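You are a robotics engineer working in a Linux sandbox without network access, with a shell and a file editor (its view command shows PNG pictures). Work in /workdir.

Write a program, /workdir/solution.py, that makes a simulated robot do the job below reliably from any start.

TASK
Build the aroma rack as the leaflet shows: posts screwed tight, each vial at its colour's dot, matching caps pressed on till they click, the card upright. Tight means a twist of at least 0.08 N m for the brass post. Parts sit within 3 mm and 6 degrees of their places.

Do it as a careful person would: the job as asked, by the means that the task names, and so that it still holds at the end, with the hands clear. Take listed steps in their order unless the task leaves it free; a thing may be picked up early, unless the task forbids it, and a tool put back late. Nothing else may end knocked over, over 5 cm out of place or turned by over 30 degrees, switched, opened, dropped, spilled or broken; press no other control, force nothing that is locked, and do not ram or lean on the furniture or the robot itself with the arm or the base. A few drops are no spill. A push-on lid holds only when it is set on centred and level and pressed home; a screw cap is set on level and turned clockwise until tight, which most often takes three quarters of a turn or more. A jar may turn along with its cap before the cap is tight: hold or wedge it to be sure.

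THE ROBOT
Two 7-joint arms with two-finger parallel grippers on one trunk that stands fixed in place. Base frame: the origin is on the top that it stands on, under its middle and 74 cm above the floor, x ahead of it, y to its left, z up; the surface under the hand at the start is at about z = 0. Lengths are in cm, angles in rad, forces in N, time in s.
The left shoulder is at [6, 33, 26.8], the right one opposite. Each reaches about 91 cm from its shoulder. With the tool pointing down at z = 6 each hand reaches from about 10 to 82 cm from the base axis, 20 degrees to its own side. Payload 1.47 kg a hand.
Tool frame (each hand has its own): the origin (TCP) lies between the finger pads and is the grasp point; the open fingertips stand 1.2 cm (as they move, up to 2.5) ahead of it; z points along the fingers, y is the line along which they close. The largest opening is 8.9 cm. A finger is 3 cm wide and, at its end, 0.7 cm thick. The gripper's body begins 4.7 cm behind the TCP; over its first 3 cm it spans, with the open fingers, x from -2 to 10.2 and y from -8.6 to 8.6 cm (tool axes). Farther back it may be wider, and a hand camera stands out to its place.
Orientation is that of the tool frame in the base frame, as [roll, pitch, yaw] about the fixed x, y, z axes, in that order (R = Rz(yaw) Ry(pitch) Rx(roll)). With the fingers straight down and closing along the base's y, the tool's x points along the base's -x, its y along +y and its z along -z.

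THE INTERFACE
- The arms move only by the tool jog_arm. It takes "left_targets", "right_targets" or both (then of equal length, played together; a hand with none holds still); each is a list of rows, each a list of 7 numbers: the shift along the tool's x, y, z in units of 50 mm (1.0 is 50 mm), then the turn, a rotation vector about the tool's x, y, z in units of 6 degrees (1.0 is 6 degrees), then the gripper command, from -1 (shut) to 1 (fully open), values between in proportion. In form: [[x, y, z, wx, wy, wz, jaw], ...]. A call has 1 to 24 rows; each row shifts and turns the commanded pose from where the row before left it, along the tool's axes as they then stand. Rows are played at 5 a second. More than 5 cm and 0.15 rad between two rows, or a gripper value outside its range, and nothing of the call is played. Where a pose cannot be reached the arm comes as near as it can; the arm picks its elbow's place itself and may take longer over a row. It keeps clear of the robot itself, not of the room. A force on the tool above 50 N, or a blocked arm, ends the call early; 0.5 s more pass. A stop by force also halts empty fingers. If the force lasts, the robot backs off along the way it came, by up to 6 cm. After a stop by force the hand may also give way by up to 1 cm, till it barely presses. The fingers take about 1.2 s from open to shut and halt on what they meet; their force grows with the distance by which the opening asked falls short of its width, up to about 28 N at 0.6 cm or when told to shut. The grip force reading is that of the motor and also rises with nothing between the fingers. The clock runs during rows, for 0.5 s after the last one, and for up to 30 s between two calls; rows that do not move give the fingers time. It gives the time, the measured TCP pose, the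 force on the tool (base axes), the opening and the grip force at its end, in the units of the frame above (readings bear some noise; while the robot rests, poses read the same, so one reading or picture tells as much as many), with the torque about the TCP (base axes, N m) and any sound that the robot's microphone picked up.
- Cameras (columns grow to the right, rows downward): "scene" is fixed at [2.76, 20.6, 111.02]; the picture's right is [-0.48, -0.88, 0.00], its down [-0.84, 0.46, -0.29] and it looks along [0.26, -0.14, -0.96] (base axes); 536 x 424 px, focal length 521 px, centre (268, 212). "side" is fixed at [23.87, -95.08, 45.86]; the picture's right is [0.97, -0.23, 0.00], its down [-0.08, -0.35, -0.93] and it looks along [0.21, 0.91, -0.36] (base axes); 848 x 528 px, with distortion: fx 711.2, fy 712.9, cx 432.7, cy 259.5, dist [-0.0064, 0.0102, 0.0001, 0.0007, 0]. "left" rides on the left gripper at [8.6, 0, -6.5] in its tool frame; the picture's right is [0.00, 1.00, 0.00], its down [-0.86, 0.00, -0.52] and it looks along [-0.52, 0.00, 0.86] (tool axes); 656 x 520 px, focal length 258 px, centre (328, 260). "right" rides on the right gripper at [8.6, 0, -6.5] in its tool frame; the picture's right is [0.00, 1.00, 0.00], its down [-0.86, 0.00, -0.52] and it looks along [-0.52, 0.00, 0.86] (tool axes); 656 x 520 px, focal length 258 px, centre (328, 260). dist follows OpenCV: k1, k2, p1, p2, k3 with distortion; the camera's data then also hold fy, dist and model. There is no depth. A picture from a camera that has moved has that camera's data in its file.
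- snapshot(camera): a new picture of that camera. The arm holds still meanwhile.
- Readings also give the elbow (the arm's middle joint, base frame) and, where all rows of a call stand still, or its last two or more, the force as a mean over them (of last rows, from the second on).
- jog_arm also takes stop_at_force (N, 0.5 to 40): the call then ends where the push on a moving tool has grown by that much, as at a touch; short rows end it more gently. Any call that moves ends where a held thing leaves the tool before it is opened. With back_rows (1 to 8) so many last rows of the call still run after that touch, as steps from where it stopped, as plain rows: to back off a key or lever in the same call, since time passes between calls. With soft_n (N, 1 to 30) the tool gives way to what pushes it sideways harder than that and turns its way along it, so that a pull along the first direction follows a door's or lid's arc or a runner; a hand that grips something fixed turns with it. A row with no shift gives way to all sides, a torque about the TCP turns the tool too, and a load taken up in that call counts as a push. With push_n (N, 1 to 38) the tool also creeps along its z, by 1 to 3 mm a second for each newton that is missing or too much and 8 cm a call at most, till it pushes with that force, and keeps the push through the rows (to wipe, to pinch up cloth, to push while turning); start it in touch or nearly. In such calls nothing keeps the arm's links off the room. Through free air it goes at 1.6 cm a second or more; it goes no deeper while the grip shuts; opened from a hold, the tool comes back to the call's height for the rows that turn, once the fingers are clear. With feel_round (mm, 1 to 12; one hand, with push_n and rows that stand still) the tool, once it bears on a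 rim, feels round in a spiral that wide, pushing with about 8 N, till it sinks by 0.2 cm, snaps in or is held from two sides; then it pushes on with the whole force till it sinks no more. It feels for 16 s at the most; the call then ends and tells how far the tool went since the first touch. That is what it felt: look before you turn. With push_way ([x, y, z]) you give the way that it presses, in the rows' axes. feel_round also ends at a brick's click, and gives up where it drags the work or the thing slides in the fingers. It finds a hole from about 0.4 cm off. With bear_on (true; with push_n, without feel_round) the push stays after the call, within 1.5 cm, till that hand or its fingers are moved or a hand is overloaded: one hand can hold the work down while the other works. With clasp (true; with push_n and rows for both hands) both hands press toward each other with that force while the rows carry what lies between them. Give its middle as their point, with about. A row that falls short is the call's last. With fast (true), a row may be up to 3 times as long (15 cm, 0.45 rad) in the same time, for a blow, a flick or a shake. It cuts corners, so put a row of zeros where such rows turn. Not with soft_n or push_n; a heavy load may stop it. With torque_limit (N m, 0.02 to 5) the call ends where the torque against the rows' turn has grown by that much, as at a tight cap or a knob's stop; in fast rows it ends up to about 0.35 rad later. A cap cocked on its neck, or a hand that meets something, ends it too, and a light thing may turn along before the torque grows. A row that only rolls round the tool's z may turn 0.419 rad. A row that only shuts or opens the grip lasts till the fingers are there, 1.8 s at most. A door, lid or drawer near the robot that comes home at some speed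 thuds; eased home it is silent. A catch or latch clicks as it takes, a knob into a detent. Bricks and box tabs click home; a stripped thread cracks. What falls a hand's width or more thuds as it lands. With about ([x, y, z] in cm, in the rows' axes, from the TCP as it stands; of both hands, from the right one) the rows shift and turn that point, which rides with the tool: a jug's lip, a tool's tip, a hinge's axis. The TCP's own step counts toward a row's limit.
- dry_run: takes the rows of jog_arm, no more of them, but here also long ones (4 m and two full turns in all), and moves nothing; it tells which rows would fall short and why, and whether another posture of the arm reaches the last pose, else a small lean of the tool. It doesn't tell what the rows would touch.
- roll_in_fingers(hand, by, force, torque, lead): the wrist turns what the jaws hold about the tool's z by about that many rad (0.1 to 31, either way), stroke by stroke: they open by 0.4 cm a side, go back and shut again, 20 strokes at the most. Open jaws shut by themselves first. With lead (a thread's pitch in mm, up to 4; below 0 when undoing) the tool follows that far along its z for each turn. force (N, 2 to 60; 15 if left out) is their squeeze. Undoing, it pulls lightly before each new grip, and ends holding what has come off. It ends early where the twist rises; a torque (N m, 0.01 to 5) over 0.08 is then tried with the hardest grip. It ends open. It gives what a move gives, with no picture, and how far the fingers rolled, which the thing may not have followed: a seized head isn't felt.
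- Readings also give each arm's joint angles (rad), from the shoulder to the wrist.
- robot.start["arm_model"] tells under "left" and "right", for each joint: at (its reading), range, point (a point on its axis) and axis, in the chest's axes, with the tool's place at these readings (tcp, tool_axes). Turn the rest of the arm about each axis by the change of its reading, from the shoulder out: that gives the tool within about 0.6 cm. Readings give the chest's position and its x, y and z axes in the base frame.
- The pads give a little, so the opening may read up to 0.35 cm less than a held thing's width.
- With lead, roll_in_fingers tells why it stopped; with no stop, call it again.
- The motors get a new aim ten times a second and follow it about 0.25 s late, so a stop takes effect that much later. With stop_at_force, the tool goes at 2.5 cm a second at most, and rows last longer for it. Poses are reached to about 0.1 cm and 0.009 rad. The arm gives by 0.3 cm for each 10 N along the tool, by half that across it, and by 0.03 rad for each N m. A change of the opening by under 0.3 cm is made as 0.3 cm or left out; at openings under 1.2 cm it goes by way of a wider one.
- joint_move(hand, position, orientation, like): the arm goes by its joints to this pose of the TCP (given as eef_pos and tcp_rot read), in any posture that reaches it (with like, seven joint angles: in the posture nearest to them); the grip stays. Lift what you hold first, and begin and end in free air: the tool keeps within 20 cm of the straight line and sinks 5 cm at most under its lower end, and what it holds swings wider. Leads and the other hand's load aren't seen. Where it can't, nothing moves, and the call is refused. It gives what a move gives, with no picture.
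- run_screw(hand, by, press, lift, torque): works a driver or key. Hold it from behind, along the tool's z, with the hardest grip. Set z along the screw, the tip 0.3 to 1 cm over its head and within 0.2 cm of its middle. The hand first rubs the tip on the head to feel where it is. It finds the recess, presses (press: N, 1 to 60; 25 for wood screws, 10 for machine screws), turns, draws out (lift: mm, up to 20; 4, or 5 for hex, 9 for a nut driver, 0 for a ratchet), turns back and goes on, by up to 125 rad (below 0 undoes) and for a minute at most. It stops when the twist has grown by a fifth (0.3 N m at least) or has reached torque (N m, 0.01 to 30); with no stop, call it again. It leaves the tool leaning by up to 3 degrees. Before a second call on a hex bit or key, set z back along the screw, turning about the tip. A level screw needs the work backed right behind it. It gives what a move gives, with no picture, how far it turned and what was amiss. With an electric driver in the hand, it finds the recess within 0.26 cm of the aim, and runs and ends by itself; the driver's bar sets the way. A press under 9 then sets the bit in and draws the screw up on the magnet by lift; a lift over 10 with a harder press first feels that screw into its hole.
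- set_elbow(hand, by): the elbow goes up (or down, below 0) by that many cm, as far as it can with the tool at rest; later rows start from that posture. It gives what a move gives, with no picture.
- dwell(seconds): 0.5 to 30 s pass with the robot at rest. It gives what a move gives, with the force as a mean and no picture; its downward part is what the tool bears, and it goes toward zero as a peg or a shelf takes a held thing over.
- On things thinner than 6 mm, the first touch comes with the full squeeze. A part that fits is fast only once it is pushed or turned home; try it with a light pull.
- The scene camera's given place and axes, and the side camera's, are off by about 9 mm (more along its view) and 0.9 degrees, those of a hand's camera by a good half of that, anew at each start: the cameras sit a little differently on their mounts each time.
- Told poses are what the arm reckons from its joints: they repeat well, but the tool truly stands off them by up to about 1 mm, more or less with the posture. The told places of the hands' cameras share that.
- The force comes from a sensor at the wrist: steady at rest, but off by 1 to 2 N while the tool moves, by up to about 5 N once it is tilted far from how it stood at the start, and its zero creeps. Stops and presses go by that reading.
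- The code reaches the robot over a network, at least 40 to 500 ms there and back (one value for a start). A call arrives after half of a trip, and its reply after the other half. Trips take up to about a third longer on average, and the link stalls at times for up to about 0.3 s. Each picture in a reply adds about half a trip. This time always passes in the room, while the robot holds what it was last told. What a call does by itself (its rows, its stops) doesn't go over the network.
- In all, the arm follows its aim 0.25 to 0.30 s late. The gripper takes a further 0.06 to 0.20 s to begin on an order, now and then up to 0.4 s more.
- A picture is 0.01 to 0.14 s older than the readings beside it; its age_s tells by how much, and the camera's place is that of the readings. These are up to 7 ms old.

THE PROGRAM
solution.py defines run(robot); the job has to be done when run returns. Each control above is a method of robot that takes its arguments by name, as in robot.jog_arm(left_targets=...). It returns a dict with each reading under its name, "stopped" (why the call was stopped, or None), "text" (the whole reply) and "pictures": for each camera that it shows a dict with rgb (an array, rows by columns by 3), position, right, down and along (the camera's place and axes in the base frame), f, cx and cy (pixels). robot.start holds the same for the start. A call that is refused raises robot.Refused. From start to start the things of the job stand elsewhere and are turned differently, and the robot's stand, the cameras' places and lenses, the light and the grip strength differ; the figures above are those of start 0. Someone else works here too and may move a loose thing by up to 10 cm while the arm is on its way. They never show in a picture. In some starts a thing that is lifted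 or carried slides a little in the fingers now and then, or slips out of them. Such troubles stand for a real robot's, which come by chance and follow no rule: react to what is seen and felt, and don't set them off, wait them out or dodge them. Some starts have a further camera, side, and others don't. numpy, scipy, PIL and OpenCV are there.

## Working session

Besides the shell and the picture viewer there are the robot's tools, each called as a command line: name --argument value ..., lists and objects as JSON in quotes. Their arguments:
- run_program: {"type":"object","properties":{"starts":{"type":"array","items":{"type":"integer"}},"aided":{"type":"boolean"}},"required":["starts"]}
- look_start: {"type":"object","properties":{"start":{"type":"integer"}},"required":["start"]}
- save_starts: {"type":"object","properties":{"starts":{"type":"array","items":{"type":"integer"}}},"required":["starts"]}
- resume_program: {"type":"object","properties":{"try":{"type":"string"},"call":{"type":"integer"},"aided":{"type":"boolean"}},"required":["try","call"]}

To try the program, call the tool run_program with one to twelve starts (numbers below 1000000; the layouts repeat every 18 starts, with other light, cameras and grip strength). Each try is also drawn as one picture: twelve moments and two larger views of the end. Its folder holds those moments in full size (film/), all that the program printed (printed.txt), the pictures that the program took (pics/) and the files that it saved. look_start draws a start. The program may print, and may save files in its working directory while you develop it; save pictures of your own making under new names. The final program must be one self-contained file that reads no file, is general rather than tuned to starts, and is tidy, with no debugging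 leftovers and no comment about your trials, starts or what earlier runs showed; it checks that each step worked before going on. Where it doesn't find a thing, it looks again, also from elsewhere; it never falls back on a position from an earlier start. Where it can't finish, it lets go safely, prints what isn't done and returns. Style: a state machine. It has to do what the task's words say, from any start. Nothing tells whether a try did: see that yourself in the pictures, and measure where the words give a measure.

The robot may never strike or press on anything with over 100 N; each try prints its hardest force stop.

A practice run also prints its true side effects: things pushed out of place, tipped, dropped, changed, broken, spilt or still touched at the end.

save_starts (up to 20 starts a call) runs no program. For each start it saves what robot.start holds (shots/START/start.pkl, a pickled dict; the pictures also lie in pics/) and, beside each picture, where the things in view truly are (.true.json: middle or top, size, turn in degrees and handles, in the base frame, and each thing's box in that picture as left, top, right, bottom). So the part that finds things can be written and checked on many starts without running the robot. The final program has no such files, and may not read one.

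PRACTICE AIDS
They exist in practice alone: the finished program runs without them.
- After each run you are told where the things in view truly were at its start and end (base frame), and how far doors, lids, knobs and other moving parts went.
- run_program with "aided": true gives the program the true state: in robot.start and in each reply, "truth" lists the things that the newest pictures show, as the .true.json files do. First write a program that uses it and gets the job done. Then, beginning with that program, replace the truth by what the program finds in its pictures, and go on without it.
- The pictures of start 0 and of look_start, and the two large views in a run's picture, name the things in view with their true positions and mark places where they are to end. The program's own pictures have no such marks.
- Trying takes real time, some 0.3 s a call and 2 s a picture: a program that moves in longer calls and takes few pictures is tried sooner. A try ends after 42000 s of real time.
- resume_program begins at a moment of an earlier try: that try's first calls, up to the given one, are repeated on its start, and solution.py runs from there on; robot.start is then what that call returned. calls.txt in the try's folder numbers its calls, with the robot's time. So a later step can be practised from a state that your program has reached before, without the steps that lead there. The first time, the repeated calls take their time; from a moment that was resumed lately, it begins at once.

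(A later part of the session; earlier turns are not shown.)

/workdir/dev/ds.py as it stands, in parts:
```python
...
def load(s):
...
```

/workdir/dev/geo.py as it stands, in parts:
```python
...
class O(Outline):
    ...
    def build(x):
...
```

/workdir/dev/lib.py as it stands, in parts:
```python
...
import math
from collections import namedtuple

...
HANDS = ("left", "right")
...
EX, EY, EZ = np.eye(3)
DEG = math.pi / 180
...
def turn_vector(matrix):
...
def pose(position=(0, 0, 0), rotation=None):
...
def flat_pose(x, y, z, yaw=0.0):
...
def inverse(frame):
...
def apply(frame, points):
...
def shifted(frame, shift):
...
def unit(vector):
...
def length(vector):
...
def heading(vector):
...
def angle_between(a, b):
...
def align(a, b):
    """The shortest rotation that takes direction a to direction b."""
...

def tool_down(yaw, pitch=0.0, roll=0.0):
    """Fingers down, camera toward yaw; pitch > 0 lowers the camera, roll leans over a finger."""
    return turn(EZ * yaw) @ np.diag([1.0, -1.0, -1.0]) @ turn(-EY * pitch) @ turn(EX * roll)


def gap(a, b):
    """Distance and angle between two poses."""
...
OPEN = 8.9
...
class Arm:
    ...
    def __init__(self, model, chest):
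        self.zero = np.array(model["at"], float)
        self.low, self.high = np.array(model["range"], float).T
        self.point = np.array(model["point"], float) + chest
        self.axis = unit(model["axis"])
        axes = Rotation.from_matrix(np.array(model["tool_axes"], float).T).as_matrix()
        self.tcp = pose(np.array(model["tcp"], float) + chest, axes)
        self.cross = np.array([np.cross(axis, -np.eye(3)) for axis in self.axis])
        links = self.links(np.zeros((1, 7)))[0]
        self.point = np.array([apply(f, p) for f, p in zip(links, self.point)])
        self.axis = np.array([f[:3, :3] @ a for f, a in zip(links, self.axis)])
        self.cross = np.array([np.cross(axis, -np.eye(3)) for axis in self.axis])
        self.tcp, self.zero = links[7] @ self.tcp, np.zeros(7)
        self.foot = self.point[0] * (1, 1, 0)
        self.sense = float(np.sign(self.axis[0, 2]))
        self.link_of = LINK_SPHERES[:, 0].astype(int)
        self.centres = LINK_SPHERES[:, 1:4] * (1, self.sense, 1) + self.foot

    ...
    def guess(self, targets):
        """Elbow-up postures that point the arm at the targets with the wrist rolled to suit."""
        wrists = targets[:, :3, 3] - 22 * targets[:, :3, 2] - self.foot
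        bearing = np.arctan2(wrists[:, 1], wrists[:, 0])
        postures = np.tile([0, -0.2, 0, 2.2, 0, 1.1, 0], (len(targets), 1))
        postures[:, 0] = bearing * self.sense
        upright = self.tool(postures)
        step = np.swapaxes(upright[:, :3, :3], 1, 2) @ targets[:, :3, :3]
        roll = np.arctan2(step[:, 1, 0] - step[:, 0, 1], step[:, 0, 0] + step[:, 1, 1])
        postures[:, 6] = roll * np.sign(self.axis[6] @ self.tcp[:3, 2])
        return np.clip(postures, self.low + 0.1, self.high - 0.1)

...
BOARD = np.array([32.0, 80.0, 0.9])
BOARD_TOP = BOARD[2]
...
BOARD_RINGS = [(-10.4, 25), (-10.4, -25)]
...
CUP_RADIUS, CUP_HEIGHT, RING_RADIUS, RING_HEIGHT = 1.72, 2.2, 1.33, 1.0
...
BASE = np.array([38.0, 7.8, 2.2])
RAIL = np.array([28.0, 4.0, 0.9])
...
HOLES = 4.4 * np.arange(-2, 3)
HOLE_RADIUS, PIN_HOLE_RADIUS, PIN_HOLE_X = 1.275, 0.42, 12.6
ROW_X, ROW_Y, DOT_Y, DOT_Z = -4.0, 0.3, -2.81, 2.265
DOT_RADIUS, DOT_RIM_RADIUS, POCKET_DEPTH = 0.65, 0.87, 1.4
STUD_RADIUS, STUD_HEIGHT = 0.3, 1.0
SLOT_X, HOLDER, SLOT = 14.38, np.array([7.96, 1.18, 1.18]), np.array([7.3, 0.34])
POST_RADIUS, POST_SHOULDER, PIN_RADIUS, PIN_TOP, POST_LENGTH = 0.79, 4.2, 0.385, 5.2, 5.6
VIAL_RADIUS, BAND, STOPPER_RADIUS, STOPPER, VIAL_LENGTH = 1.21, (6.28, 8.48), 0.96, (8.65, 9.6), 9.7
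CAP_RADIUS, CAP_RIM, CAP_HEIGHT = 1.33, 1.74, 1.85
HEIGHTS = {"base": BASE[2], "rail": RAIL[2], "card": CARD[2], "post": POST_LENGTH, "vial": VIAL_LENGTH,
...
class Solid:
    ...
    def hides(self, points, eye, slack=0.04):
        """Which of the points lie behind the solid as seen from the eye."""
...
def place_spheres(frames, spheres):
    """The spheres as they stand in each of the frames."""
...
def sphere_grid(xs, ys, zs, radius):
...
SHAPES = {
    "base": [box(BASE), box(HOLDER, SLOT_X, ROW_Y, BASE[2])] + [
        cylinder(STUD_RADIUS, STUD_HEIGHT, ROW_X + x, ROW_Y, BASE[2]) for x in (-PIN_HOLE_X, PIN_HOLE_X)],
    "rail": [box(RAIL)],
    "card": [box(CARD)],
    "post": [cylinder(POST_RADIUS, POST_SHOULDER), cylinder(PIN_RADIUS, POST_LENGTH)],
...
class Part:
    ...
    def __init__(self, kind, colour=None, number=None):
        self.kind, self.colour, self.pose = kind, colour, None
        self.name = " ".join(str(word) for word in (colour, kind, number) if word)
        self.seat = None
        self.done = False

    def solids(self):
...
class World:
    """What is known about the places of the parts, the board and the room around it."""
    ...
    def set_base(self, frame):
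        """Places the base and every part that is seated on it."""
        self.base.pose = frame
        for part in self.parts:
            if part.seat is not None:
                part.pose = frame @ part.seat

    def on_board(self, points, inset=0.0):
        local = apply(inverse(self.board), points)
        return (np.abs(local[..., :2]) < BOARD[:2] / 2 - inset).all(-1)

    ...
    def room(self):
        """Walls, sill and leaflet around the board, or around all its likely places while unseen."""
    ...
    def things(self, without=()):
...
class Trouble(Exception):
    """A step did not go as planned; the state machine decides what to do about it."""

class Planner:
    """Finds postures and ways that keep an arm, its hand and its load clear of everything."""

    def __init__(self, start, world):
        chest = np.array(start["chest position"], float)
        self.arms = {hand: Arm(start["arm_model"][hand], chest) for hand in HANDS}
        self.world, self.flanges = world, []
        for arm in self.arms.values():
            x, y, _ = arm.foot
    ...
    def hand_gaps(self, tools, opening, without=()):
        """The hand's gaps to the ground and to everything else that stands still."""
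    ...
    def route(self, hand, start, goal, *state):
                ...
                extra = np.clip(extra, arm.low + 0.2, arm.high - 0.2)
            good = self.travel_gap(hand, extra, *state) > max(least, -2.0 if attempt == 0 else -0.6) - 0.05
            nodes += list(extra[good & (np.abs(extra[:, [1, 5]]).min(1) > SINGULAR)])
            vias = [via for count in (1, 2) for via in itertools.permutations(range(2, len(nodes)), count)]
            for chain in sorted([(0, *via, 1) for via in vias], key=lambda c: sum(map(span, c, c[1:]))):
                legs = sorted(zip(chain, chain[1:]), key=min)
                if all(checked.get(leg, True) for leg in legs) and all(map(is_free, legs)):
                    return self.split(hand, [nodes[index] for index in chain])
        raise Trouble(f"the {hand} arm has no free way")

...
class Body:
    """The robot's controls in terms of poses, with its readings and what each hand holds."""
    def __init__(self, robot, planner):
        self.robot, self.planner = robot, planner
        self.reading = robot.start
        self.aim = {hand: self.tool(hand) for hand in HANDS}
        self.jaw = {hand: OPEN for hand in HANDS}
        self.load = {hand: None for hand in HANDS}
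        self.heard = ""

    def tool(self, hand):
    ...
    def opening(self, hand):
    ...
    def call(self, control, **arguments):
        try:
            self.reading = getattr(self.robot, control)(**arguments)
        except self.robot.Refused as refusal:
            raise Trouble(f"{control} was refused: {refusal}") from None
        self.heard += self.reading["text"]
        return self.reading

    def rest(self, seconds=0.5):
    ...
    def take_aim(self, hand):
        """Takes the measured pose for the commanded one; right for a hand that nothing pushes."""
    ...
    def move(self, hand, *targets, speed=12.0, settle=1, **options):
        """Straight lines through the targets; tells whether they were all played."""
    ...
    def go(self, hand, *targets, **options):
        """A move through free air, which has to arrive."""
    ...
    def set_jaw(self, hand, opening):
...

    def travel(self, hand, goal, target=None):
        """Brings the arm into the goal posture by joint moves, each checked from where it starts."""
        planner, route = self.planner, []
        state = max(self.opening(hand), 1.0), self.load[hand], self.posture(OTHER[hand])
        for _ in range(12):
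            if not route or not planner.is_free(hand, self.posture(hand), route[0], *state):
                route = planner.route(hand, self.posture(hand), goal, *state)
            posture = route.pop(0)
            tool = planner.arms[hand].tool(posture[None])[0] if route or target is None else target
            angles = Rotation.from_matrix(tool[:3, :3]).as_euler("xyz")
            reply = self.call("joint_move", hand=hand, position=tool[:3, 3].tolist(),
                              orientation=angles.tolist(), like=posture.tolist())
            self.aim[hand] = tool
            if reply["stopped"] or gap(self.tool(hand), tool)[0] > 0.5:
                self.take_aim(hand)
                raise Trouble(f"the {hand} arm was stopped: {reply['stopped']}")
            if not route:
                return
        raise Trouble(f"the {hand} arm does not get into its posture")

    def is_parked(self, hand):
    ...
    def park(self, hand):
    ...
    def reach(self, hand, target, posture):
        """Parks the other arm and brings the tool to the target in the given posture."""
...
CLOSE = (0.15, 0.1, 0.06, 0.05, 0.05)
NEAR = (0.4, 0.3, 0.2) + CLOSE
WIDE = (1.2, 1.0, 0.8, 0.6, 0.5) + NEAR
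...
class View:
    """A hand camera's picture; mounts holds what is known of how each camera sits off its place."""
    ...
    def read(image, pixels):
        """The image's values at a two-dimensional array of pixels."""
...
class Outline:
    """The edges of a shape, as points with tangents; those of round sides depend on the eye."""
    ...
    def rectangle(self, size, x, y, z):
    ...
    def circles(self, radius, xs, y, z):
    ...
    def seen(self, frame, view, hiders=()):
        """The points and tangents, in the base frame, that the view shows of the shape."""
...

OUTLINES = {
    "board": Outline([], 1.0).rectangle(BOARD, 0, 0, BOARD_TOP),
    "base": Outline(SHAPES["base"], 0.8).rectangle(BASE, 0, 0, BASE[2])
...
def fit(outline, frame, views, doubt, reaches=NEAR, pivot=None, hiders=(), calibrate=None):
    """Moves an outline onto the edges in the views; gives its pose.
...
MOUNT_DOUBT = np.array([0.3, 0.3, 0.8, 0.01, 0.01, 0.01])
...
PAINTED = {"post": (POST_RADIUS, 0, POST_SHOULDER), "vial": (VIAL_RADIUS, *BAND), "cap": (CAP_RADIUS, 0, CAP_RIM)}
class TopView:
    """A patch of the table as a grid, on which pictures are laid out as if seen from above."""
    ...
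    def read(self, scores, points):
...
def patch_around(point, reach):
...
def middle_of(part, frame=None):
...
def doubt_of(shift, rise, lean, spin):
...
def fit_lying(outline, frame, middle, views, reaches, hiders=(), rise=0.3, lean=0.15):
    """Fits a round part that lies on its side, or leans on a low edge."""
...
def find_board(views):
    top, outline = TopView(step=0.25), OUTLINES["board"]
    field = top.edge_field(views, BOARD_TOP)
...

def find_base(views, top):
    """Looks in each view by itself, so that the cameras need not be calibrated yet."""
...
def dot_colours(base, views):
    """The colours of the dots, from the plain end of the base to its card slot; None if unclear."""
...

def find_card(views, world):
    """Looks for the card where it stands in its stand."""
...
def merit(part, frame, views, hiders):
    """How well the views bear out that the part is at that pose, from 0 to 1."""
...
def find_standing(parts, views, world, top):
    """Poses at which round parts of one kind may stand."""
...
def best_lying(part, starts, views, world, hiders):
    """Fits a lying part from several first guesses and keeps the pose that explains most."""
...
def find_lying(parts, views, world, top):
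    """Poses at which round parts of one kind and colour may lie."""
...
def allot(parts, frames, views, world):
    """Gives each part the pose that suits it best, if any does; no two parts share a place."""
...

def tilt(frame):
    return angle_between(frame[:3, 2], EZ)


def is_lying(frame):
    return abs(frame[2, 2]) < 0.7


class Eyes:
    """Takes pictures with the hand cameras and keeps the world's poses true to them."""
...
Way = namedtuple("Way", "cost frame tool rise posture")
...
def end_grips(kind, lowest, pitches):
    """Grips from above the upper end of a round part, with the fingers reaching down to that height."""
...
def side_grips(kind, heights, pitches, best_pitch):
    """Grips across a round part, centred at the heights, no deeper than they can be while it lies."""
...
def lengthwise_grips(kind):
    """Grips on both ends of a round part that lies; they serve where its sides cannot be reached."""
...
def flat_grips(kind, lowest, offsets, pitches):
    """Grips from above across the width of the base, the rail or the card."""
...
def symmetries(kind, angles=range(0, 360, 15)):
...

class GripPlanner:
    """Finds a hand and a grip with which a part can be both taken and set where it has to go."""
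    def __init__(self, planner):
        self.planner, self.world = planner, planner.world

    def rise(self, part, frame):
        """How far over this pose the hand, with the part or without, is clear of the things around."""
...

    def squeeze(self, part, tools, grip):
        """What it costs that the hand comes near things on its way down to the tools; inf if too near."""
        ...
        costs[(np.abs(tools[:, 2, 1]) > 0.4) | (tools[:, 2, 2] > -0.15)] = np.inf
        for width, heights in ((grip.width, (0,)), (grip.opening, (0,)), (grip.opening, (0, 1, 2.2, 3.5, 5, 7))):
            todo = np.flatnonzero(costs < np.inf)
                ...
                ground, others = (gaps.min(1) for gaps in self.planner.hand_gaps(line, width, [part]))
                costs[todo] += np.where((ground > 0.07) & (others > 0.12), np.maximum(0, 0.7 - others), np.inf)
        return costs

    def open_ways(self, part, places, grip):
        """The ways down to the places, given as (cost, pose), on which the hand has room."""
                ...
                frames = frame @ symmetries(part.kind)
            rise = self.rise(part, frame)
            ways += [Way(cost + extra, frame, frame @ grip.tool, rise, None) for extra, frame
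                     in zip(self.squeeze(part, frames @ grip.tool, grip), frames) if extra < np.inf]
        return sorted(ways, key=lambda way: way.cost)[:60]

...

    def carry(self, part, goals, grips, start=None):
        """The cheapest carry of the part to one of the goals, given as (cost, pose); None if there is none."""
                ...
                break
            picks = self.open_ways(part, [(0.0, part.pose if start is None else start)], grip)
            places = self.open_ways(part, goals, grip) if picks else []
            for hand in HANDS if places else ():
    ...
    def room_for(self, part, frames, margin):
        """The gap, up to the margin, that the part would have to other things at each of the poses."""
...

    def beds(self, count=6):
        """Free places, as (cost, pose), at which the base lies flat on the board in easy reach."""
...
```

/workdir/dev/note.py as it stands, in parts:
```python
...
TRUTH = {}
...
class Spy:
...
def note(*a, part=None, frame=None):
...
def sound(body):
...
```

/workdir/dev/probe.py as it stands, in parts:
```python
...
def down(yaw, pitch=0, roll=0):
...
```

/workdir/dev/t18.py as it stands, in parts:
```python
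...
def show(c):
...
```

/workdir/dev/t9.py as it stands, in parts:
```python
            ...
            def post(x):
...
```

```bash
cd /workdir; cat > src/h_eyes.py <<'E'


# ---------------------------------------------------------------------------------------------
# Looking
# ---------------------------------------------------------------------------------------------

CAMERA, SIGHT = np.array([8.6, 0, -6.5]), unit([-0.27, 0, 0.96])
# Where the right hand looks over its half of the table (x, y, yaw in degrees); the left mirrors it.
SURVEY = ((32, -36, 0), (28, -46, 90), (26, -18, -90), (24, -8, 0), (42, -12, 0), (30, -10, 100))
# Places on the right that the survey shows badly or not at all; those on the left mirror them.
NOOKS = ((2, -20), (4, -46), (-6, -32), (14, -52), (12, -24), (12, 0), (34, -52), (54, -20), (54, 0))
# From which sides each camera looks at the base to be calibrated (yaw, pitch, roll in degrees).
CALIBRATION = ((-100, 22, 0), (-100, -22, 0), (0, 0, 25), (0, 0, -25), (100, 22, 0), (100, -22, 0))
SURE = 0.4


def camera_pose(picture):
    axes = np.array([picture["right"], picture["down"], picture["along"]], float).T
    return pose(picture["position"], Rotation.from_matrix(axes).as_matrix())


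def aimed_at(point, rotation, distance):
    return pose(point - rotation @ (CAMERA + distance * SIGHT), rotation)


class Eyes:
    """Takes pictures with the hand cameras and keeps the world's poses true to them."""

    def __init__(self, body):
        self.body, self.planner, self.world = body, body.planner, body.planner.world
        self.mounts = {hand: np.eye(4) for hand in HANDS}
        self.tool_from_camera = {hand: inverse(camera_pose(body.reading["pictures"][hand])) @ body.tool(hand)
                                 for hand in HANDS}

    def snap(self, hand):
        picture = self.body.robot.snapshot(camera=hand)["pictures"][hand]
        told = camera_pose(picture)
        return View(picture, told, hand, told @ self.tool_from_camera[hand], self.body.opening(hand), self.mounts)

    def visit(self, hands, tools, costs):
        """Takes a picture from the cheapest of the tool poses that a hand gets to; gives [view] or []."""
        body, tools, options = self.body, np.array(tools), []
        free = np.flatnonzero(np.min(self.planner.hand_gaps(tools, OPEN), 0) > 1.9)
        free = free[np.argsort(np.asarray(costs)[free], kind="stable")[:40]]
        for hand in hands if len(free) else ():
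            postures, strain = self.planner.postures(hand, tools[free, None], OPEN)
            effort = 0.1 * np.abs(postures - body.posture(hand)).max(1) + 0.4 * body.is_parked(hand)
            options += [(cost, hand, tools[index], posture) for cost, index, posture
                        in zip(strain + effort + np.asarray(costs)[free], free, postures) if cost < np.inf]
        for _, hand, tool, posture in sorted(options, key=lambda option: option[0])[:2]:
            try:
                body.reach(hand, tool, posture)
            except NoWay as trouble:
                note("visit", trouble)
                continue
            body.set_jaw(hand, OPEN)
            return [self.snap(hand)]
        note("no view", hands, tools[0, :3, 3])
        return []

    def survey(self, hand, lean=-15):
        side, views = 1 if hand == "right" else -1, []
        for x, y, yaw in SURVEY:
            tools = [pose((x, (y + inward) * side, 24), tool_down(yaw * side * DEG, lean * DEG))
                     for inward in (0, 4, 8, 12)]
            views += self.visit([hand], tools, 0.1 * np.arange(4))
        return views

    def calibrate(self, views):
        """Finds how the cameras sit on the hands by looking at the base from many sides."""
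        world, close = self.world, []
        target = apply(world.base.pose, (ROW_X, 0, BASE[2]))
        for hand in sorted(HANDS, key=self.body.is_parked):
            bearing = heading(target - self.planner.arms[hand].foot)
            for yaw, pitch, roll in CALIBRATION:
                tools = [aimed_at(target, tool_down(bearing + (yaw + swing) * DEG, pitch * share * DEG,
                                                    roll * share * DEG), distance)
                         for distance, share, swing in itertools.product((18, 22), (1, 0.6), (0, 20, -20))]
                close += self.visit([hand], tools, 0.1 * np.arange(len(tools)))
        frame = fit(OUTLINES["base"], world.base.pose, views + close, doubt_of(1, 0.6, 0.06, 0.05), WIDE,
                    calibrate=MOUNT_DOUBT)
        score = merit(world.base, frame, close or views, [])
        note("calibrated", score, len(close), *[np.r_[m[:3, 3], turn_vector(m[:3, :3]) / DEG] for m in self.mounts.values()],
             part=world.base, frame=frame)
        if score < 0.6:
            self.mounts.update({hand: np.eye(4) for hand in HANDS})
            raise Trouble("the cameras could not be calibrated")
        world.set_base(frame)

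    def look_at(self, point, earlier=(), without=(), axis=None, distances=(15, 19, 24)):
        """A close, unhindered view of the point, from another side than the earlier views and across the axis."""
        tools = np.array([aimed_at(point, tool_down(yaw * DEG, pitch * DEG), distance) for distance in distances
                          for yaw in range(0, 360, 30) for pitch in (-30, -15, 0, 15)])
        eyes = (tools @ (*CAMERA, 1))[:, :3]
        sights = unit(eyes - point)
        costs = 0.04 * np.linalg.norm(eyes - point, axis=1) + 2 * np.maximum(0, 0.85 - sights[:, 2])
        for view in earlier:
            costs += 3 * np.maximum(0, 0.7 - np.linalg.norm(sights - unit(view.frame[:3, 3] - point), axis=1))
        if axis is not None:
            costs += 2 * np.abs(sights @ axis)
        around = point + np.vstack([np.zeros(3), 1.5 * np.eye(3)[:2], -1.5 * np.eye(3)[:2]])
        solids = [solid for solid in self.world.things(without) + self.world.frame + self.world.room()
                  if solid.distance(point) < 25]
        costs += [0.6 * np.any([solid.hides(around, eye) for solid in solids] or [[False]], 0).sum() for eye in eyes]
        return self.visit(HANDS, tools, costs)

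    def study(self, part):
        """Looks closely at a round part from two sides and fits it afresh; tells whether it is there."""
        views, lying = [], is_lying(part.pose)
        for _ in range(2):
            views += self.look_at(middle_of(part), views, [part], part.pose[:3, 2] if lying else None)
        if lying and views:
            starts = [shifted(part.pose, slide * part.pose[:3, 2]) for slide in (0, -0.6, 0.6)]
            part.pose = best_lying(part, starts, views, self.world, self.world.things([part]))
        self.review(views, [part])
        return bool(views) and (self.confirm(part, views) or self.detect([part], views, middle_of(part)))

    def refit(self, part, views):
        """Fits a resting part again from where it was: how well that holds, and its pose."""
        outline, frame, hiders = OUTLINES[part.kind], part.pose, self.world.things([part])
        if part.kind not in PAINTED:
            loose = tilt(frame) > 0.7 * DEG
            doubt = doubt_of(0.3, 0.05 if loose else 0.005, 0.01 if loose else 0.0005, 0.03)
            frame = fit(outline, frame, views, doubt, hiders=hiders)
        elif is_lying(frame):
            frame = fit_lying(outline, frame, middle_of(part), views, NEAR, hiders, 0.02, 0.01)
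        else:
            frame = fit(outline, frame, views, doubt_of(0.4, 0.005, 0.003, 1e-3), hiders=hiders)
        return merit(part, frame, views, hiders), frame

    def confirm(self, part, views, least=SURE):
        """Moves a resting part to where the views show it; tells whether it is about where it was."""
        score, frame = self.refit(part, views)
        note("confirm", part.name, score, frame[:3, 3] - part.pose[:3, 3], part=part, frame=frame)
        if score > least:
            self.world.place(part, frame)
        return score > least

    def in_view(self, part, views):
        """How much of the part's outline the views should show."""
        hiders = self.world.things([part])
        outline = OUTLINES[part.kind]
        return max([len(outline.seen(part.pose, view, hiders)[0]) / len(outline.points) for view in views
                    if length(view.frame[:3, 3] - middle_of(part)) < 28 + 0.5 * SHAPES[part.kind][0].half[0]], default=0)

    def review(self, views, without):
        """Brings the board and the loose parts up to date that the views show well; notes those that are gone."""
        world = self.world
        if views:
            world.board = fit(OUTLINES["board"], world.board, views, doubt_of(0.03, 1e-3, 1e-4, 3e-4), CLOSE,
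                              hiders=world.things())
        for part in world.parts:
            if part not in without and part.pose is not None and part.seat is None and self.in_view(part, views) > 0.45:
                score, frame = self.refit(part, views)
                if score > SURE:
                    world.place(part, frame)
                elif score < SURE / 2:
                    note("doubt", part.name, score, part=part, frame=part.pose)
                    part.doubted = True

    def detect(self, parts, views, around=None, least=SURE):
        """Searches the views for parts of one kind, all over or around a point; tells whether all were found."""
        world, kind = self.world, parts[0].kind
        top = TopView() if around is None else patch_around(around, 16 + SHAPES[kind][0].half[0])
        for part in parts:
            if part.pose is not None:
                part.last = middle_of(part)
            world.place(part, None)
        if kind not in PAINTED:
            finder = {"base": find_base, "rail": find_rail, "card": find_card}[kind]
            world.place(parts[0], finder(views, world, top))
        else:
            frames = find_standing(parts, views, world, top)
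            found = allot(parts, frames, views, world)
            for group in [parts] if kind == "post" else [[part] for part in parts]:
                if kind == "post" or found.get(group[0], (0,))[0] < 0.55:
                    frames += find_lying(group, views, world, top)
            for part, (score, frame) in allot(parts, frames, views, world).items():
                note("detect", part.name, score, frame[:3, 3], part=part, frame=frame) if score < 0.55 or len(parts) == 1 else None
                world.place(part, frame if score > least else None)
        return all(part.pose is not None for part in parts)

    def seek(self, part):
        """Looks for a part: where it was last, then all over the table, then in every nook."""
        last, views = part.last if part.pose is None else middle_of(part), []
        if last is not None:
            last = np.array([*last[:2], 1.5])
            for distances in ((26, 30), (26, 30), (20, 26, 32)):
                views += self.look_at(last, views, [part], distances=distances)
                if len(views) > 1 and self.detect([part], views, last):
                    return
            for hand in sorted(HANDS, key=self.body.is_parked):
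                views = self.survey(hand, -5)
                if views and self.detect([part], views):
                    return
        side = 1 if part.kind in ("cap", "card") else -1
        for x, y in [(x, y * mirror) for mirror in (side, -side) for x, y in NOOKS]:
            point = np.array([x, y, 1.0])
            views = self.look_at(point, distances=(22, 28, 34))
            views += self.look_at(point, views, distances=(22, 28, 34))
            if views and self.detect([part], views, point):
                return
        raise Hopeless(f"the {part.name} is nowhere to be seen")
E
cat > src/j_hands.py <<'E'


# ---------------------------------------------------------------------------------------------
# Taking and setting down
# ---------------------------------------------------------------------------------------------

TOUCH = 5.0


class Hands:
    """Takes a part, carries it and sets it down, looking and feeling at each step."""

    def __init__(self, body, eyes):
        self.body, self.eyes, self.world = body, eyes, eyes.world
        self.grips = GripPlanner(body.planner)
        self.part = self.carry = self.hand = self.origin = self.width = None

    @property
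    def is_holding(self):
        return self.hand is not None and self.body.load[self.hand] is not None

    def matched(self, frame, like):
        """The part's pose, turned about its own symmetry to be nearest to the other pose."""
        if self.part.kind in PAINTED:
            return pose(frame[:3, 3], align(like[:3, 2], frame[:3, 2]) @ like[:3, :3])
        return min(frame @ symmetries(self.part.kind), key=lambda option: gap(option, like)[1])

    def tool_for(self, frame):
        return frame @ inverse(self.body.load[self.hand][1])

    def held_pose(self):
        return self.body.tool(self.hand) @ self.body.load[self.hand][1]

    def take(self, part, carry):
        body, eyes, hand, grip, way = self.body, self.eyes, carry.hand, carry.grip, carry.pick
        self.part, self.carry, self.hand = part, carry, hand
        body.reach(hand, shifted(way.tool, way.rise * EZ), way.posture)
        body.set_jaw(hand, OPEN)
        views = [eyes.snap(hand)]
        eyes.review(views, [part])
        if not eyes.confirm(part, views):
            raise Lost(part, "is not at its place")
        tool = self.matched(part.pose, way.frame) @ grip.tool
        if self.grips.squeeze(part, tool[None], grip, 0.04)[0] == np.inf:
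            raise Trouble(f"the {part.name} needs another grip")
        self.grips.avoid.append(way.tool)
        body.jaw[hand] = grip.opening
        body.go(hand, shifted(tool, way.rise * EZ), speed=6, settle=5)
        body.retreat[hand] = body.aim[hand]
        if not body.move(hand, tool, stop_at_force=TOUCH):
            note("touched", body.tool(hand)[:3, 3] - tool[:3, 3], sound(body))
            if not body.reading["stopped"] or gap(body.tool(hand), tool)[0] > 0.25:
                raise Lost(part, "could not be reached")
            body.go(hand, shifted(body.aim[hand], 0.08 * EZ))
        views.append(eyes.snap(hand))
        if eyes.refit(part, views[-1:])[0] < SURE / 3 or not eyes.confirm(part, views, SURE / 2):
            raise Lost(part, "has left its place")
        self.origin = self.matched(part.pose, way.frame)
        aside = (self.origin @ grip.tool - body.tool(hand))[:3, 3] * (1, 1, 0)
        if length(aside) > 0.05:
            body.go(hand, shifted(body.aim[hand], aside), stop_at_force=TOUCH)
        self.width = body.set_jaw(hand, 0.0)
        note("grip", self.width, body.reading[hand + "_grip_force"], body.force(hand))
        if not -min(0.45, grip.width / 2) < self.width - grip.width < 0.25:
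            raise Lost(part, "is not between the fingers")
        body.load[hand] = part, inverse(body.tool(hand)) @ self.origin
        self.check_load(doubt_of(0.03, 0.003, 0.003, 0.003))
        self.grips.avoid.pop()
        body.go(hand, shifted(body.aim[hand], 2.5 * EZ), speed=4, settle=0)
        body.back_off(hand)
        self.check_load()

    def check_load(self, doubt=np.array([0.003, 0.003, 0.05, 0.001, 0.003, 0.001])):
        """Makes sure that the part is still held, and finds how it sits in the fingers."""
        body, hand = self.body, self.hand
        self.feel_load()
        part, in_hand = body.load[hand]
        view, hiders = self.eyes.snap(hand), self.world.things([part])
        frame = fit(OUTLINES[part.kind], view.tool @ in_hand, [view], doubt, NEAR, view.tool @ pose(1.5 * EZ), hiders)
        found = inverse(view.tool) @ frame
        note("in hand", merit(part, frame, [view], hiders), found[:3, 3] - in_hand[:3, 3],
             turn_vector(found[:3, :3] @ in_hand[:3, :3].T) / DEG, body.opening(hand), part=part, frame=frame)
        body.load[hand], part.pose = (part, found), frame
        return view

    def feel_load(self):
        if self.body.opening(self.hand) < self.width - min(0.4, self.width / 2):
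            self.part.last, self.part.pose = middle_of(self.part, self.held_pose()), None
            self.body.load[self.hand] = None
            raise Lost(self.part, "has slipped out of the fingers")

    def bring(self, way):
        """Carries the part to the top of the way down and gives a view from there."""
        body, hand = self.body, self.hand
        body.reach(hand, shifted(way.tool, way.rise * EZ), way.posture)
        body.rest()
        body.retreat[hand] = body.aim[hand]
        return self.check_load()

    def release(self, frame):
        self.body.set_jaw(self.hand, self.carry.grip.opening)
        self.body.load[self.hand] = None
        self.body.take_aim(self.hand)
        self.world.place(self.part, frame)

    def set_down(self, way, frame):
        """Carries the held part to a free place, lowers it until it bears and lets go."""
        body, hand, part = self.body, self.hand, self.part
        self.eyes.review([self.bring(way)], [part])
        tool = self.tool_for(frame)
        body.go(hand, shifted(tool, 0.8 * EZ), stop_at_force=TOUCH)
        touched = not body.move(hand, shifted(tool, -0.6 * EZ), speed=1.2, stop_at_force=4.0)
        note("set down", touched, self.held_pose()[:3, 3] - frame[:3, 3], body.force(hand))
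        self.release(frame)
        body.back_off(hand)
        if not self.eyes.confirm(part, [self.eyes.snap(hand)], SURE / 2):
            raise Lost(part, "did not stay where it was set")
E
cat > src/k_fit.py <<'E'


# ---------------------------------------------------------------------------------------------
# Fitting parts to the rack
# ---------------------------------------------------------------------------------------------

# How far above its seat a part first meets the rack, and how far above it may come to rest.
ENTRY = {"post": STUD_HEIGHT, "rail": POST_LENGTH - POST_SHOULDER, "vial": POCKET_DEPTH + POST_SHOULDER + RAIL[2],
         "cap": 1.6, "card": HOLDER[2]}
HOME = {"post": 0.7, "rail": 0.2, "vial": 0.3, "cap": 0.9, "card": 0.3}
TIGHT, THREAD = 0.12, 1.0


class Fitter:
    """Lowers a held part into its seat on the rack and fastens it there."""

    def __init__(self, hands):
        self.hands, self.body, self.eyes, self.world = hands, hands.body, hands.eyes, hands.world

    def goal(self, seat):
        """The tool pose that puts the held part in its seat."""
        return self.hands.tool_for(self.hands.matched(self.world.base.pose @ seat, self.hands.carry.place.frame))

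    def height(self, seat):
        return self.body.tool(self.hands.hand)[2, 3] - self.goal(seat)[2, 3]

    def sight_rack(self, view):
        base = self.world.base
        if self.eyes.in_view(base, [view]) > 0.12 and not self.eyes.confirm(base, [view], SURE / 2):
            raise Lost(base, "is not at its place")

    def insert(self, seat):
        hands, body, hand, kind = self.hands, self.body, self.hands.hand, self.hands.part.kind
        self.sight_rack(hands.bring(hands.carry.place))
        body.go(hand, shifted(self.goal(seat), (ENTRY[kind] + 0.7) * EZ), stop_at_force=TOUCH)
        self.sight_rack(hands.check_load())
        along, across = unit(body.tool(hand)[:3, 0] * (1, 1, 0)), unit(body.tool(hand)[:3, 1] * (1, 1, 0))
        for x, y in ((0, 0), (1, 0), (-1, 0), (0, 1), (0, -1), (2, 0), (-2, 0)):
            goal = shifted(self.goal(seat), 0.09 * (x * along + y * across))
            body.go(hand, shifted(goal, (ENTRY[kind] + 0.4) * EZ), speed=3)
            body.move(hand, shifted(goal, -0.5 * EZ), speed=1.5, stop_at_force=TOUCH)
            hands.feel_load()
            note("lowered", (x, y), body.tool(hand)[:3, 3] - goal[:3, 3], body.force(hand), sound(body))
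            if self.height(seat) < HOME[kind]:
                return
            body.go(hand, shifted(body.aim[hand], (ENTRY[kind] + 0.4 - self.height(seat)) * EZ), speed=3)
        raise Trouble(f"the {hands.part.name} does not go into its seat")

    def screw(self, seat):
        body, hand = self.body, self.hands.hand
        start, wrist, tight = body.tool(hand), body.posture(hand)[6], False
        body.load[hand] = None
        for _ in range(3):
            reply = body.call("roll_in_fingers", hand=hand, by=20.0, force=15, torque=TIGHT, lead=THREAD)
            note("roll", reply["stopped"], sound(body), self.body.tool(hand)[:3, 3] - start[:3, 3], body.posture(hand))
            tight = reply["fingers rolled"] < 19
            if tight:
                break
        body.take_aim(hand)
        self.hands.release(self.world.base.pose @ seat)
        back = (wrist - body.posture(hand)[6]) * body.planner.arms[hand].wrist_sense
        body.go(hand, *[body.aim[hand] @ flat_pose(0, 0, 0, back * step / 4) for step in (1, 2, 3, 4)])
        return tight

    def press(self, seat):
        body, hand = self.body, self.hands.hand
        for force in (10, 20, 30):
            body.move(hand, shifted(body.aim[hand], -2.0 * EZ), speed=1.0, stop_at_force=force)
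            note("press", force, self.height(seat), body.force(hand), sound(body))
            if "click" in body.reading["text"]:
                return True
        return False
E
cat > src/z_job.py <<'E'


# ---------------------------------------------------------------------------------------------
# The job as a state machine
# ---------------------------------------------------------------------------------------------

TRIES_PER_PART = 10


class Job:
    """Each state is a method that gives the next one; a trouble in any of them leads to recover."""

    def __init__(self, robot):
        self.world = World()
        self.body = Body(robot, Planner(robot.start, self.world))
        self.eyes = Eyes(self.body)
        self.hands = Hands(self.body, self.eyes)
        self.fitter = Fitter(self.hands)
        self.part = self.seat = self.carry = self.trouble = None
        self.tries = Counter()

    def run(self):
        state = self.survey
        while state is not None:
            try:
                state = state()
            except Trouble as trouble:
                note("TROUBLE", state.__name__, trouble)
                self.trouble = trouble
                state = self.stop if state == self.recover or isinstance(trouble, Hopeless) else self.recover

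    def survey(self):
        """Finds the board and the base, calibrates the cameras on the base, then finds all parts."""
        world, eyes = self.world, self.eyes
        views = eyes.survey("right")
        world.board = find_board(views) if views else None
        views += eyes.survey("left")
        world.board = find_board(views) if views else None
        if world.board is None:
            raise Trouble("the work board is not to be seen")
        world.place(world.base, find_base(views, world, TopView()))
        if world.base.pose is None:
            raise Trouble("the base is not to be seen")
        eyes.calibrate(views)
        world.board = fit(OUTLINES["board"], world.board, views, doubt_of(0.5, 1e-3, 1e-4, 0.01), WIDE)
        world.dots = dot_colours(world.base.pose, views)
        if world.dots is None:
            raise Trouble("the dots on the base cannot be read")
        for parts in ([world.rail], [world.card], world.vials, world.caps, world.posts):
            eyes.detect(parts, views)
        return self.choose

    def choose(self):
        """Goes on with the first part in the leaflet's order that is not in its place."""
        world = self.world
        todo = [part for part in world.parts if not part.done]
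        if not todo:
            return self.inspect
        unsure = [part for part in world.parts if part.seat is None and (part.pose is None or part.doubted)]
        self.part = (unsure or todo)[0]
        self.tries[self.part] += 1
        if self.tries[self.part] > TRIES_PER_PART:
            raise Hopeless(f"the {self.part.name} could not be fitted")
        return self.locate if unsure else self.plan

    def locate(self):
        part = self.part
        if part.pose is None or not self.eyes.study(part):
            self.eyes.seek(part)
        part.doubted = False
        return self.choose

    def plan(self):
        part, grips = self.part, self.hands.grips
        if part.kind in PAINTED and is_lying(part.pose) and not self.eyes.study(part):
            return self.choose
        if part is self.world.base:
            self.seat, self.carry = None, grips.base_carry()
            if self.carry is None:
                part.done = True
                return self.choose
        else:
            self.seat, self.carry = grips.next_carry(part, self.world.free_seats(part))
        note("PLAN", part.name, "seat" if self.seat is not None else self.carry.place.frame[:3, 2:].T, self.carry.hand,
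             self.carry.cost, self.carry.grip.cost, self.carry.pick.cost, self.carry.pick.rise)
        return self.take

    def take(self):
        self.hands.take(self.part, self.carry)
        return self.set_down if self.seat is None else self.insert

    def set_down(self):
        self.hands.set_down(self.carry.place, self.carry.place.frame)
        self.part.done = self.part is self.world.base
        return self.choose

    def insert(self):
        self.fitter.insert(self.seat)
        return {"post": self.screw, "cap": self.press}.get(self.part.kind, self.let_go)

    def screw(self):
        if not self.fitter.screw(self.seat):
            raise Trouble(f"the {self.part.name} does not get tight")
        return self.verify

    def press(self):
        if not self.fitter.press(self.seat):
            note("the cap does not click")
        return self.let_go

    def let_go(self):
        self.hands.release(self.world.base.pose @ self.seat)
        return self.verify

    def verify(self):
        part, hand = self.part, self.hands.hand
        self.body.back_off(hand)
        views = [self.eyes.snap(hand)]
        self.fitter.sight_rack(views[0])
        part.pose = self.world.base.pose @ self.seat
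        score, frame = self.eyes.refit(part, views)
        note("verify", score, frame[:3, 3] - part.pose[:3, 3], part=part, frame=frame)
        part.seat, part.done = self.seat, True
        return self.choose

    def recover(self):
        """Gets the hands out of the way, with a held part put back where it came from."""
        body, hands, trouble = self.body, self.hands, self.trouble
        if self.world.dots is None:
            self.tries["survey"] += 1
            return self.survey if self.tries["survey"] < 3 else self.stop
        if hands.is_holding:
            try:
                hands.feel_load()
                body.back_off(hands.hand)
                hands.set_down(hands.carry.pick, hands.origin)
            except Lost as lost:
                lost.part.doubted = True
        if hands.hand is not None and body.retreat[hands.hand] is not None:
            body.set_jaw(hands.hand, hands.carry.grip.opening)
            body.back_off(hands.hand)
        if isinstance(trouble, Lost):
            trouble.part.doubted = True
        return self.choose

    def inspect(self):
        return self.stop

    def stop(self):
        for hand in HANDS:
            try:
                self.body.park(hand)
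            except Trouble as trouble:
                print(trouble)
        missing = [part.name for part in self.world.parts if not part.done]
        print(f"Not done ({self.trouble}): {', '.join(missing)}." if missing else "The aroma rack is built.")


def run(robot):
    Job(robot).run()
E
python - <<'E'
import re
def sub(f,a,b,n=1):
    s=open(f).read(); assert a in s,(f,a); open(f,'w').write(s.replace(a,b))
sub('src/a_head.py','from collections import namedtuple','from collections import Counter, namedtuple')
sub('src/a_head.py','''def tool_down(''','''def tilt(frame):
    return angle_between(frame[:3, 2], EZ)


def is_lying(frame):
    return abs(frame[2, 2]) < 0.7


def tool_down(''')
sub('src/b_arm.py','''        self.link_of =''','''        self.wrist_sense = float(np.sign(self.axis[6] @ self.tcp[:3, 2]))
        self.link_of =''')
sub('src/b_arm.py','roll * np.sign(self.axis[6] @ self.tcp[:3, 2])','roll * self.wrist_sense')
sub('src/c_world.py','''        self.seat = None
        self.done = False
''','''        self.last = self.seat = None
        self.done = self.doubted = False
''')
sub('src/c_world.py','''    def on_board(''','''    def place(self, part, frame):
        if part is self.base:
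            self.set_base(frame)
        part.pose, part.doubted = frame, False

    def free_seats(self, part):
        """Where the part may go, as poses on the base."""
        if part.kind == "post":
            seats = [flat_pose(ROW_X + x, ROW_Y, BASE[2]) for x in (-PIN_HOLE_X, PIN_HOLE_X)]
            return [seat for seat in seats if not any(np.array_equal(post.seat, seat) for post in self.posts)]
        if part.kind == "rail":
            return [flat_pose(ROW_X, ROW_Y, BASE[2] + POST_SHOULDER)]
        if part.kind == "card":
            return [flat_pose(SLOT_X, ROW_Y, BASE[2])]
        height = BASE[2] - POCKET_DEPTH + (CAP_SEAT if part.kind == "cap" else 0)
        return [flat_pose(ROW_X + HOLES[self.dots.index(part.colour)], ROW_Y, height)]

    def on_board(''')
sub('src/c_world.py','part.pose = frame @ part.seat','part.pose = None if frame is None else frame @ part.seat')
sub('src/c_world.py','CAP_RADIUS, CAP_RIM, CAP_HEIGHT = 1.33, 1.74, 1.85','CAP_RADIUS, CAP_RIM, CAP_HEIGHT, CAP_SEAT = 1.33, 1.74, 1.85, 8.3')
sub('src/d_plan.py','''class Planner:''','''class NoWay(Trouble):
    """An arm cannot get where it should; it has not moved against anything."""


class Lost(Trouble):
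    """A part is not where it was thought to be."""

    def __init__(self, part, why):
        super().__init__(f"the {part.name} {why}")
        self.part = part


class Hopeless(Trouble):
    """Trying again would not help."""


class Planner:''')
sub('src/d_plan.py','raise Trouble(f"the {hand} arm has no free way")','raise NoWay(f"the {hand} arm has no free way")')
sub('src/e_body.py','raise Trouble(f"{control} was refused','raise NoWay(f"{control} was refused')
sub('src/e_body.py','raise Trouble(f"the {hand} arm does not get','raise NoWay(f"the {hand} arm does not get')
sub('src/e_body.py','''        self.heard = ""
''','''        self.retreat = {hand: None for hand in HANDS}
''')
sub('src/e_body.py','''        self.heard += self.reading["text"]
''','')
sub('src/e_body.py','''    def travel(self''','''    def back_off(self, hand):
        """Rises straight up to where the hand began its way down among the things."""
        top, self.retreat[hand] = self.retreat[hand], None
        if top is not None:
            self.go(hand, shifted(self.aim[hand], max(0.0, top[2, 3] - self.aim[hand][2, 3]) * EZ), speed=8)

    def travel(self''')
sub('src/e_body.py','''        planner, route = self.planner, []
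''','''        planner, route = self.planner, []
        self.back_off(hand)
''')
sub('src/g_find.py','def find_base(views, top):','def find_base(views, world, top):')
sub('src/g_find.py','def find_card(views, world):','def find_card(views, world, top):')
sub('src/f_see.py','''    "board": Outline([], 1.0).rectangle(BOARD, 0, 0, BOARD_TOP),''','''    "board": board_outline(),''')
sub('src/f_see.py','''OUTLINES = {''','''def board_outline():
    outline = Outline([], 1.0).rectangle(BOARD, 0, 0, BOARD_TOP)
    for x, y in BOARD_RINGS:
        outline.circles(RING_RADIUS, [x], y, BOARD_TOP + RING_HEIGHT)
    return outline


OUTLINES = {''')
sub('src/g_find.py','''    top, outline = TopView(step=0.25), OUTLINES["board"]''','''    top, outline = TopView(step=0.25), Outline([], 1.0).rectangle(BOARD, 0, 0, BOARD_TOP)''')
sub('src/i_grip.py','def squeeze(self, part, tools, grip):','def squeeze(self, part, tools, grip, least=0.14):')
sub('src/i_grip.py','np.where((ground > 0.07) & (others > 0.12), np.maximum(0, 0.7 - others), np.inf)','np.where((ground > least - 0.06) & (others > least), 2 * np.maximum(0, 0.7 - others) ** 2, np.inf)')
sub('src/i_grip.py','''        self.planner, self.world = planner, planner.world
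''','''        self.planner, self.world, self.avoid = planner, planner.world, []
''')
sub('src/i_grip.py','''        for width, heights in''','''        for failed in self.avoid:
            costs += 1.5 * (np.abs(tools - failed)[:, :3].max(1) < (0.3, 0.3, 0.3, 0.6)).all(1)
        for width, heights in''')
sub('src/i_grip.py','''            rise = self.rise(part, frame)
            ways += [Way(cost + extra, frame, frame @ grip.tool, rise, None) for extra, frame
                     in zip(self.squeeze(part, frames @ grip.tool, grip), frames) if extra < np.inf]
''','''            tools, rise = frames @ grip.tool, self.rise(part, frame)
            costs = cost + self.squeeze(part, tools, grip)
            if facing is not None:
                costs += 0.1 * np.clip(((tools[:, :3, 3] - facing) * tools[:, :3, 0])[:, :2].sum(1), 0, 12)
            ways += [Way(*way, rise, None) for way in zip(costs, frames, tools) if way[0] < np.inf]
''')
sub('src/i_grip.py','def open_ways(self, part, places, grip):','def open_ways(self, part, places, grip, facing=None):')
sub('src/i_grip.py','def carry(self, part, goals, grips, start=None):','def carry(self, part, goals, grips, facing=None):')
sub('src/i_grip.py','[(0.0, part.pose if start is None else start)]','[(0.0, part.pose)]')
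sub('src/i_grip.py','self.open_ways(part, goals, grip) if picks','self.open_ways(part, goals, grip, facing) if picks')
sub('src/i_grip.py','''class GripPlanner:''','''def symmetric(*angles):
    return [sign * angle for angle in angles for sign in ((1, -1) if angle else (1,))]


# Grips with which a part goes into its seat, and for round parts those to stand it up or lay it down.
SEAT_GRIPS = {
    "base": flat_grips("base", 0.4, (1, 3, -1, 5), symmetric(0, 15, 30)),
    "rail": flat_grips("rail", 0.16, symmetric(0, 2.2, 4.4, 6.6), (0,)),
    "card": flat_grips("card", 6.6, (0,), symmetric(0, 15, 30)),
    "post": end_grips("post", 1.7, (0,)),
    "vial": end_grips("vial", 7.0, symmetric(0, 15, 30)),
    "cap": end_grips("cap", 0.25, symmetric(0, 12, 24))}
STAND_GRIPS = {
    "post": end_grips("post", 1.7, symmetric(0, 15, 30, 45)) + side_grips("post", (3.2, 2.4), (65, 50, 78), 65),
    "vial": end_grips("vial", 6.0, symmetric(0, 15, 30, 45)) + side_grips("vial", (6.0, 7.2), (65, 50, 78), 65),
    "cap": end_grips("cap", 0.25, symmetric(0, 15, 30, 45, 60)) + side_grips("cap", (1.0,), (50, 40, 62), 50)}
LAY_GRIPS = {kind: side_grips(kind, heights, (90, 75, 105, 60, 120, 45, 135), 90) + lengthwise_grips(kind)
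             for kind, heights in (("post", (2.2, 3.3, 1.0)), ("vial", (4.6, 6.5, 2.5)), ("cap", (0.85,)))}
DETOUR = 2.5


class GripPlanner:''')
s=open('src/i_grip.py').read()
s+='''
    def base_carry(self):
        """A carry that puts the base flat on the board in easy reach; None if it lies well enough."""
        base, beds = self.world.base, self.beds()
        here = self.bed_costs(base.pose[None])[0] if tilt(base.pose) < 0.7 * DEG else np.inf
        if not beds or here < beds[0][0] + 1.0:
            return None
        carry = self.carry(base, beds, SEAT_GRIPS["base"])
        if carry is None and here == np.inf:
            raise Hopeless("the base cannot be gripped")
        return carry

    def next_carry(self, part, seats):
        """The next carry on the part's way to a seat: that seat, or None for a place in between, and the carry."""
        base, kind, options = self.world.base.pose, part.kind, []
        if part.pose[2, 2] > 0.7:
            for seat in seats:
                carry = self.carry(part, [(0.0, base @ seat)], SEAT_GRIPS[kind], apply(base, (ROW_X, 0, 0)))
                options += [(carry.cost, seat, carry)] if carry else []
        detour = DETOUR if options else 0.0
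        if kind in PAINTED:
            near = (part.pose[:3, 3] + apply(base, seats[0][:3, 3])) / 2
            for goals, grips in ((self.stands, STAND_GRIPS), (self.couches, LAY_GRIPS)):
                if all(option[0] > detour + 0.5 for option in options):
                    carry = self.carry(part, goals(part, near), grips[kind])
                    options += [(carry.cost + detour, None, carry)] if carry else []
                detour += DETOUR
        if not options:
            raise Hopeless(f"the {part.name} cannot be gripped")
        return min(options, key=lambda option: option[0])[1:]
'''
i=s.index("    def beds(self"); j=s.index("    def base_carry")
s=s[:i]+'''    def bed_costs(self, frames):
        """How ill each pose suits the base: it has to lie wholly on the board, clear of things and in easy reach."""
        corners = place_spheres(frames, sphere_grid((-19, 19), (-3.9, 3.9), (0,), 0))[..., :3]
        gaps, rows = self.room_for(self.world.base, frames, 4.0), frames @ (ROW_X, 0, 0, 1)
        costs = 0.5 * (4 - gaps) + 0.12 * np.abs(rows[:, 0] - 30) + 0.03 * np.abs(rows[:, 1]) + np.abs(frames[:, 0, 0])
        return np.where(self.world.on_board(corners, 0.3).all(1) & (gaps > 0.8), costs, np.inf)

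    def beds(self, count=6):
        """The best places for the base, as (cost, pose)."""
        world = self.world
        yaw = math.copysign(math.pi / 2, heading((inverse(world.board) @ world.base.pose)[:3, 0]))
        frames = world.board @ np.array([flat_pose(x, y, BOARD_TOP, yaw + skew * DEG) for x in range(-11, 11)
                                         for y in range(-12, 13, 2) for skew in symmetric(0, 10, 20)])
        costs = self.bed_costs(frames)
        return [(costs[index], frames[index]) for index in np.argsort(costs)[:count] if costs[index] < np.inf]

'''+s[j:]
open('src/i_grip.py','w').write(s)
E
cat > dev/tail.py <<'E'

def run(robot):
    job = Job(Spy(robot)); TRUTH['eyes'] = job.eyes
    job.run(); note('END')
E
cat > dev/build.sh <<'E'
#!/bin/bash
# build.sh dev | final | file
cd /workdir; cat src/[a-z]_*.py dev/note.py > dev/lib.py
if [ "$1" = final ]; then python dev/strip.py; elif [ "$1" = dev ]; then cat dev/lib.py dev/tail.py > solution.py; else cat dev/lib.py $1 > solution.py; fi
python -c "import ast;ast.parse(open('solution.py').read())"
E
dev/build.sh dev; cd dev; python -c "import lib"
```

```text
(no output)
```

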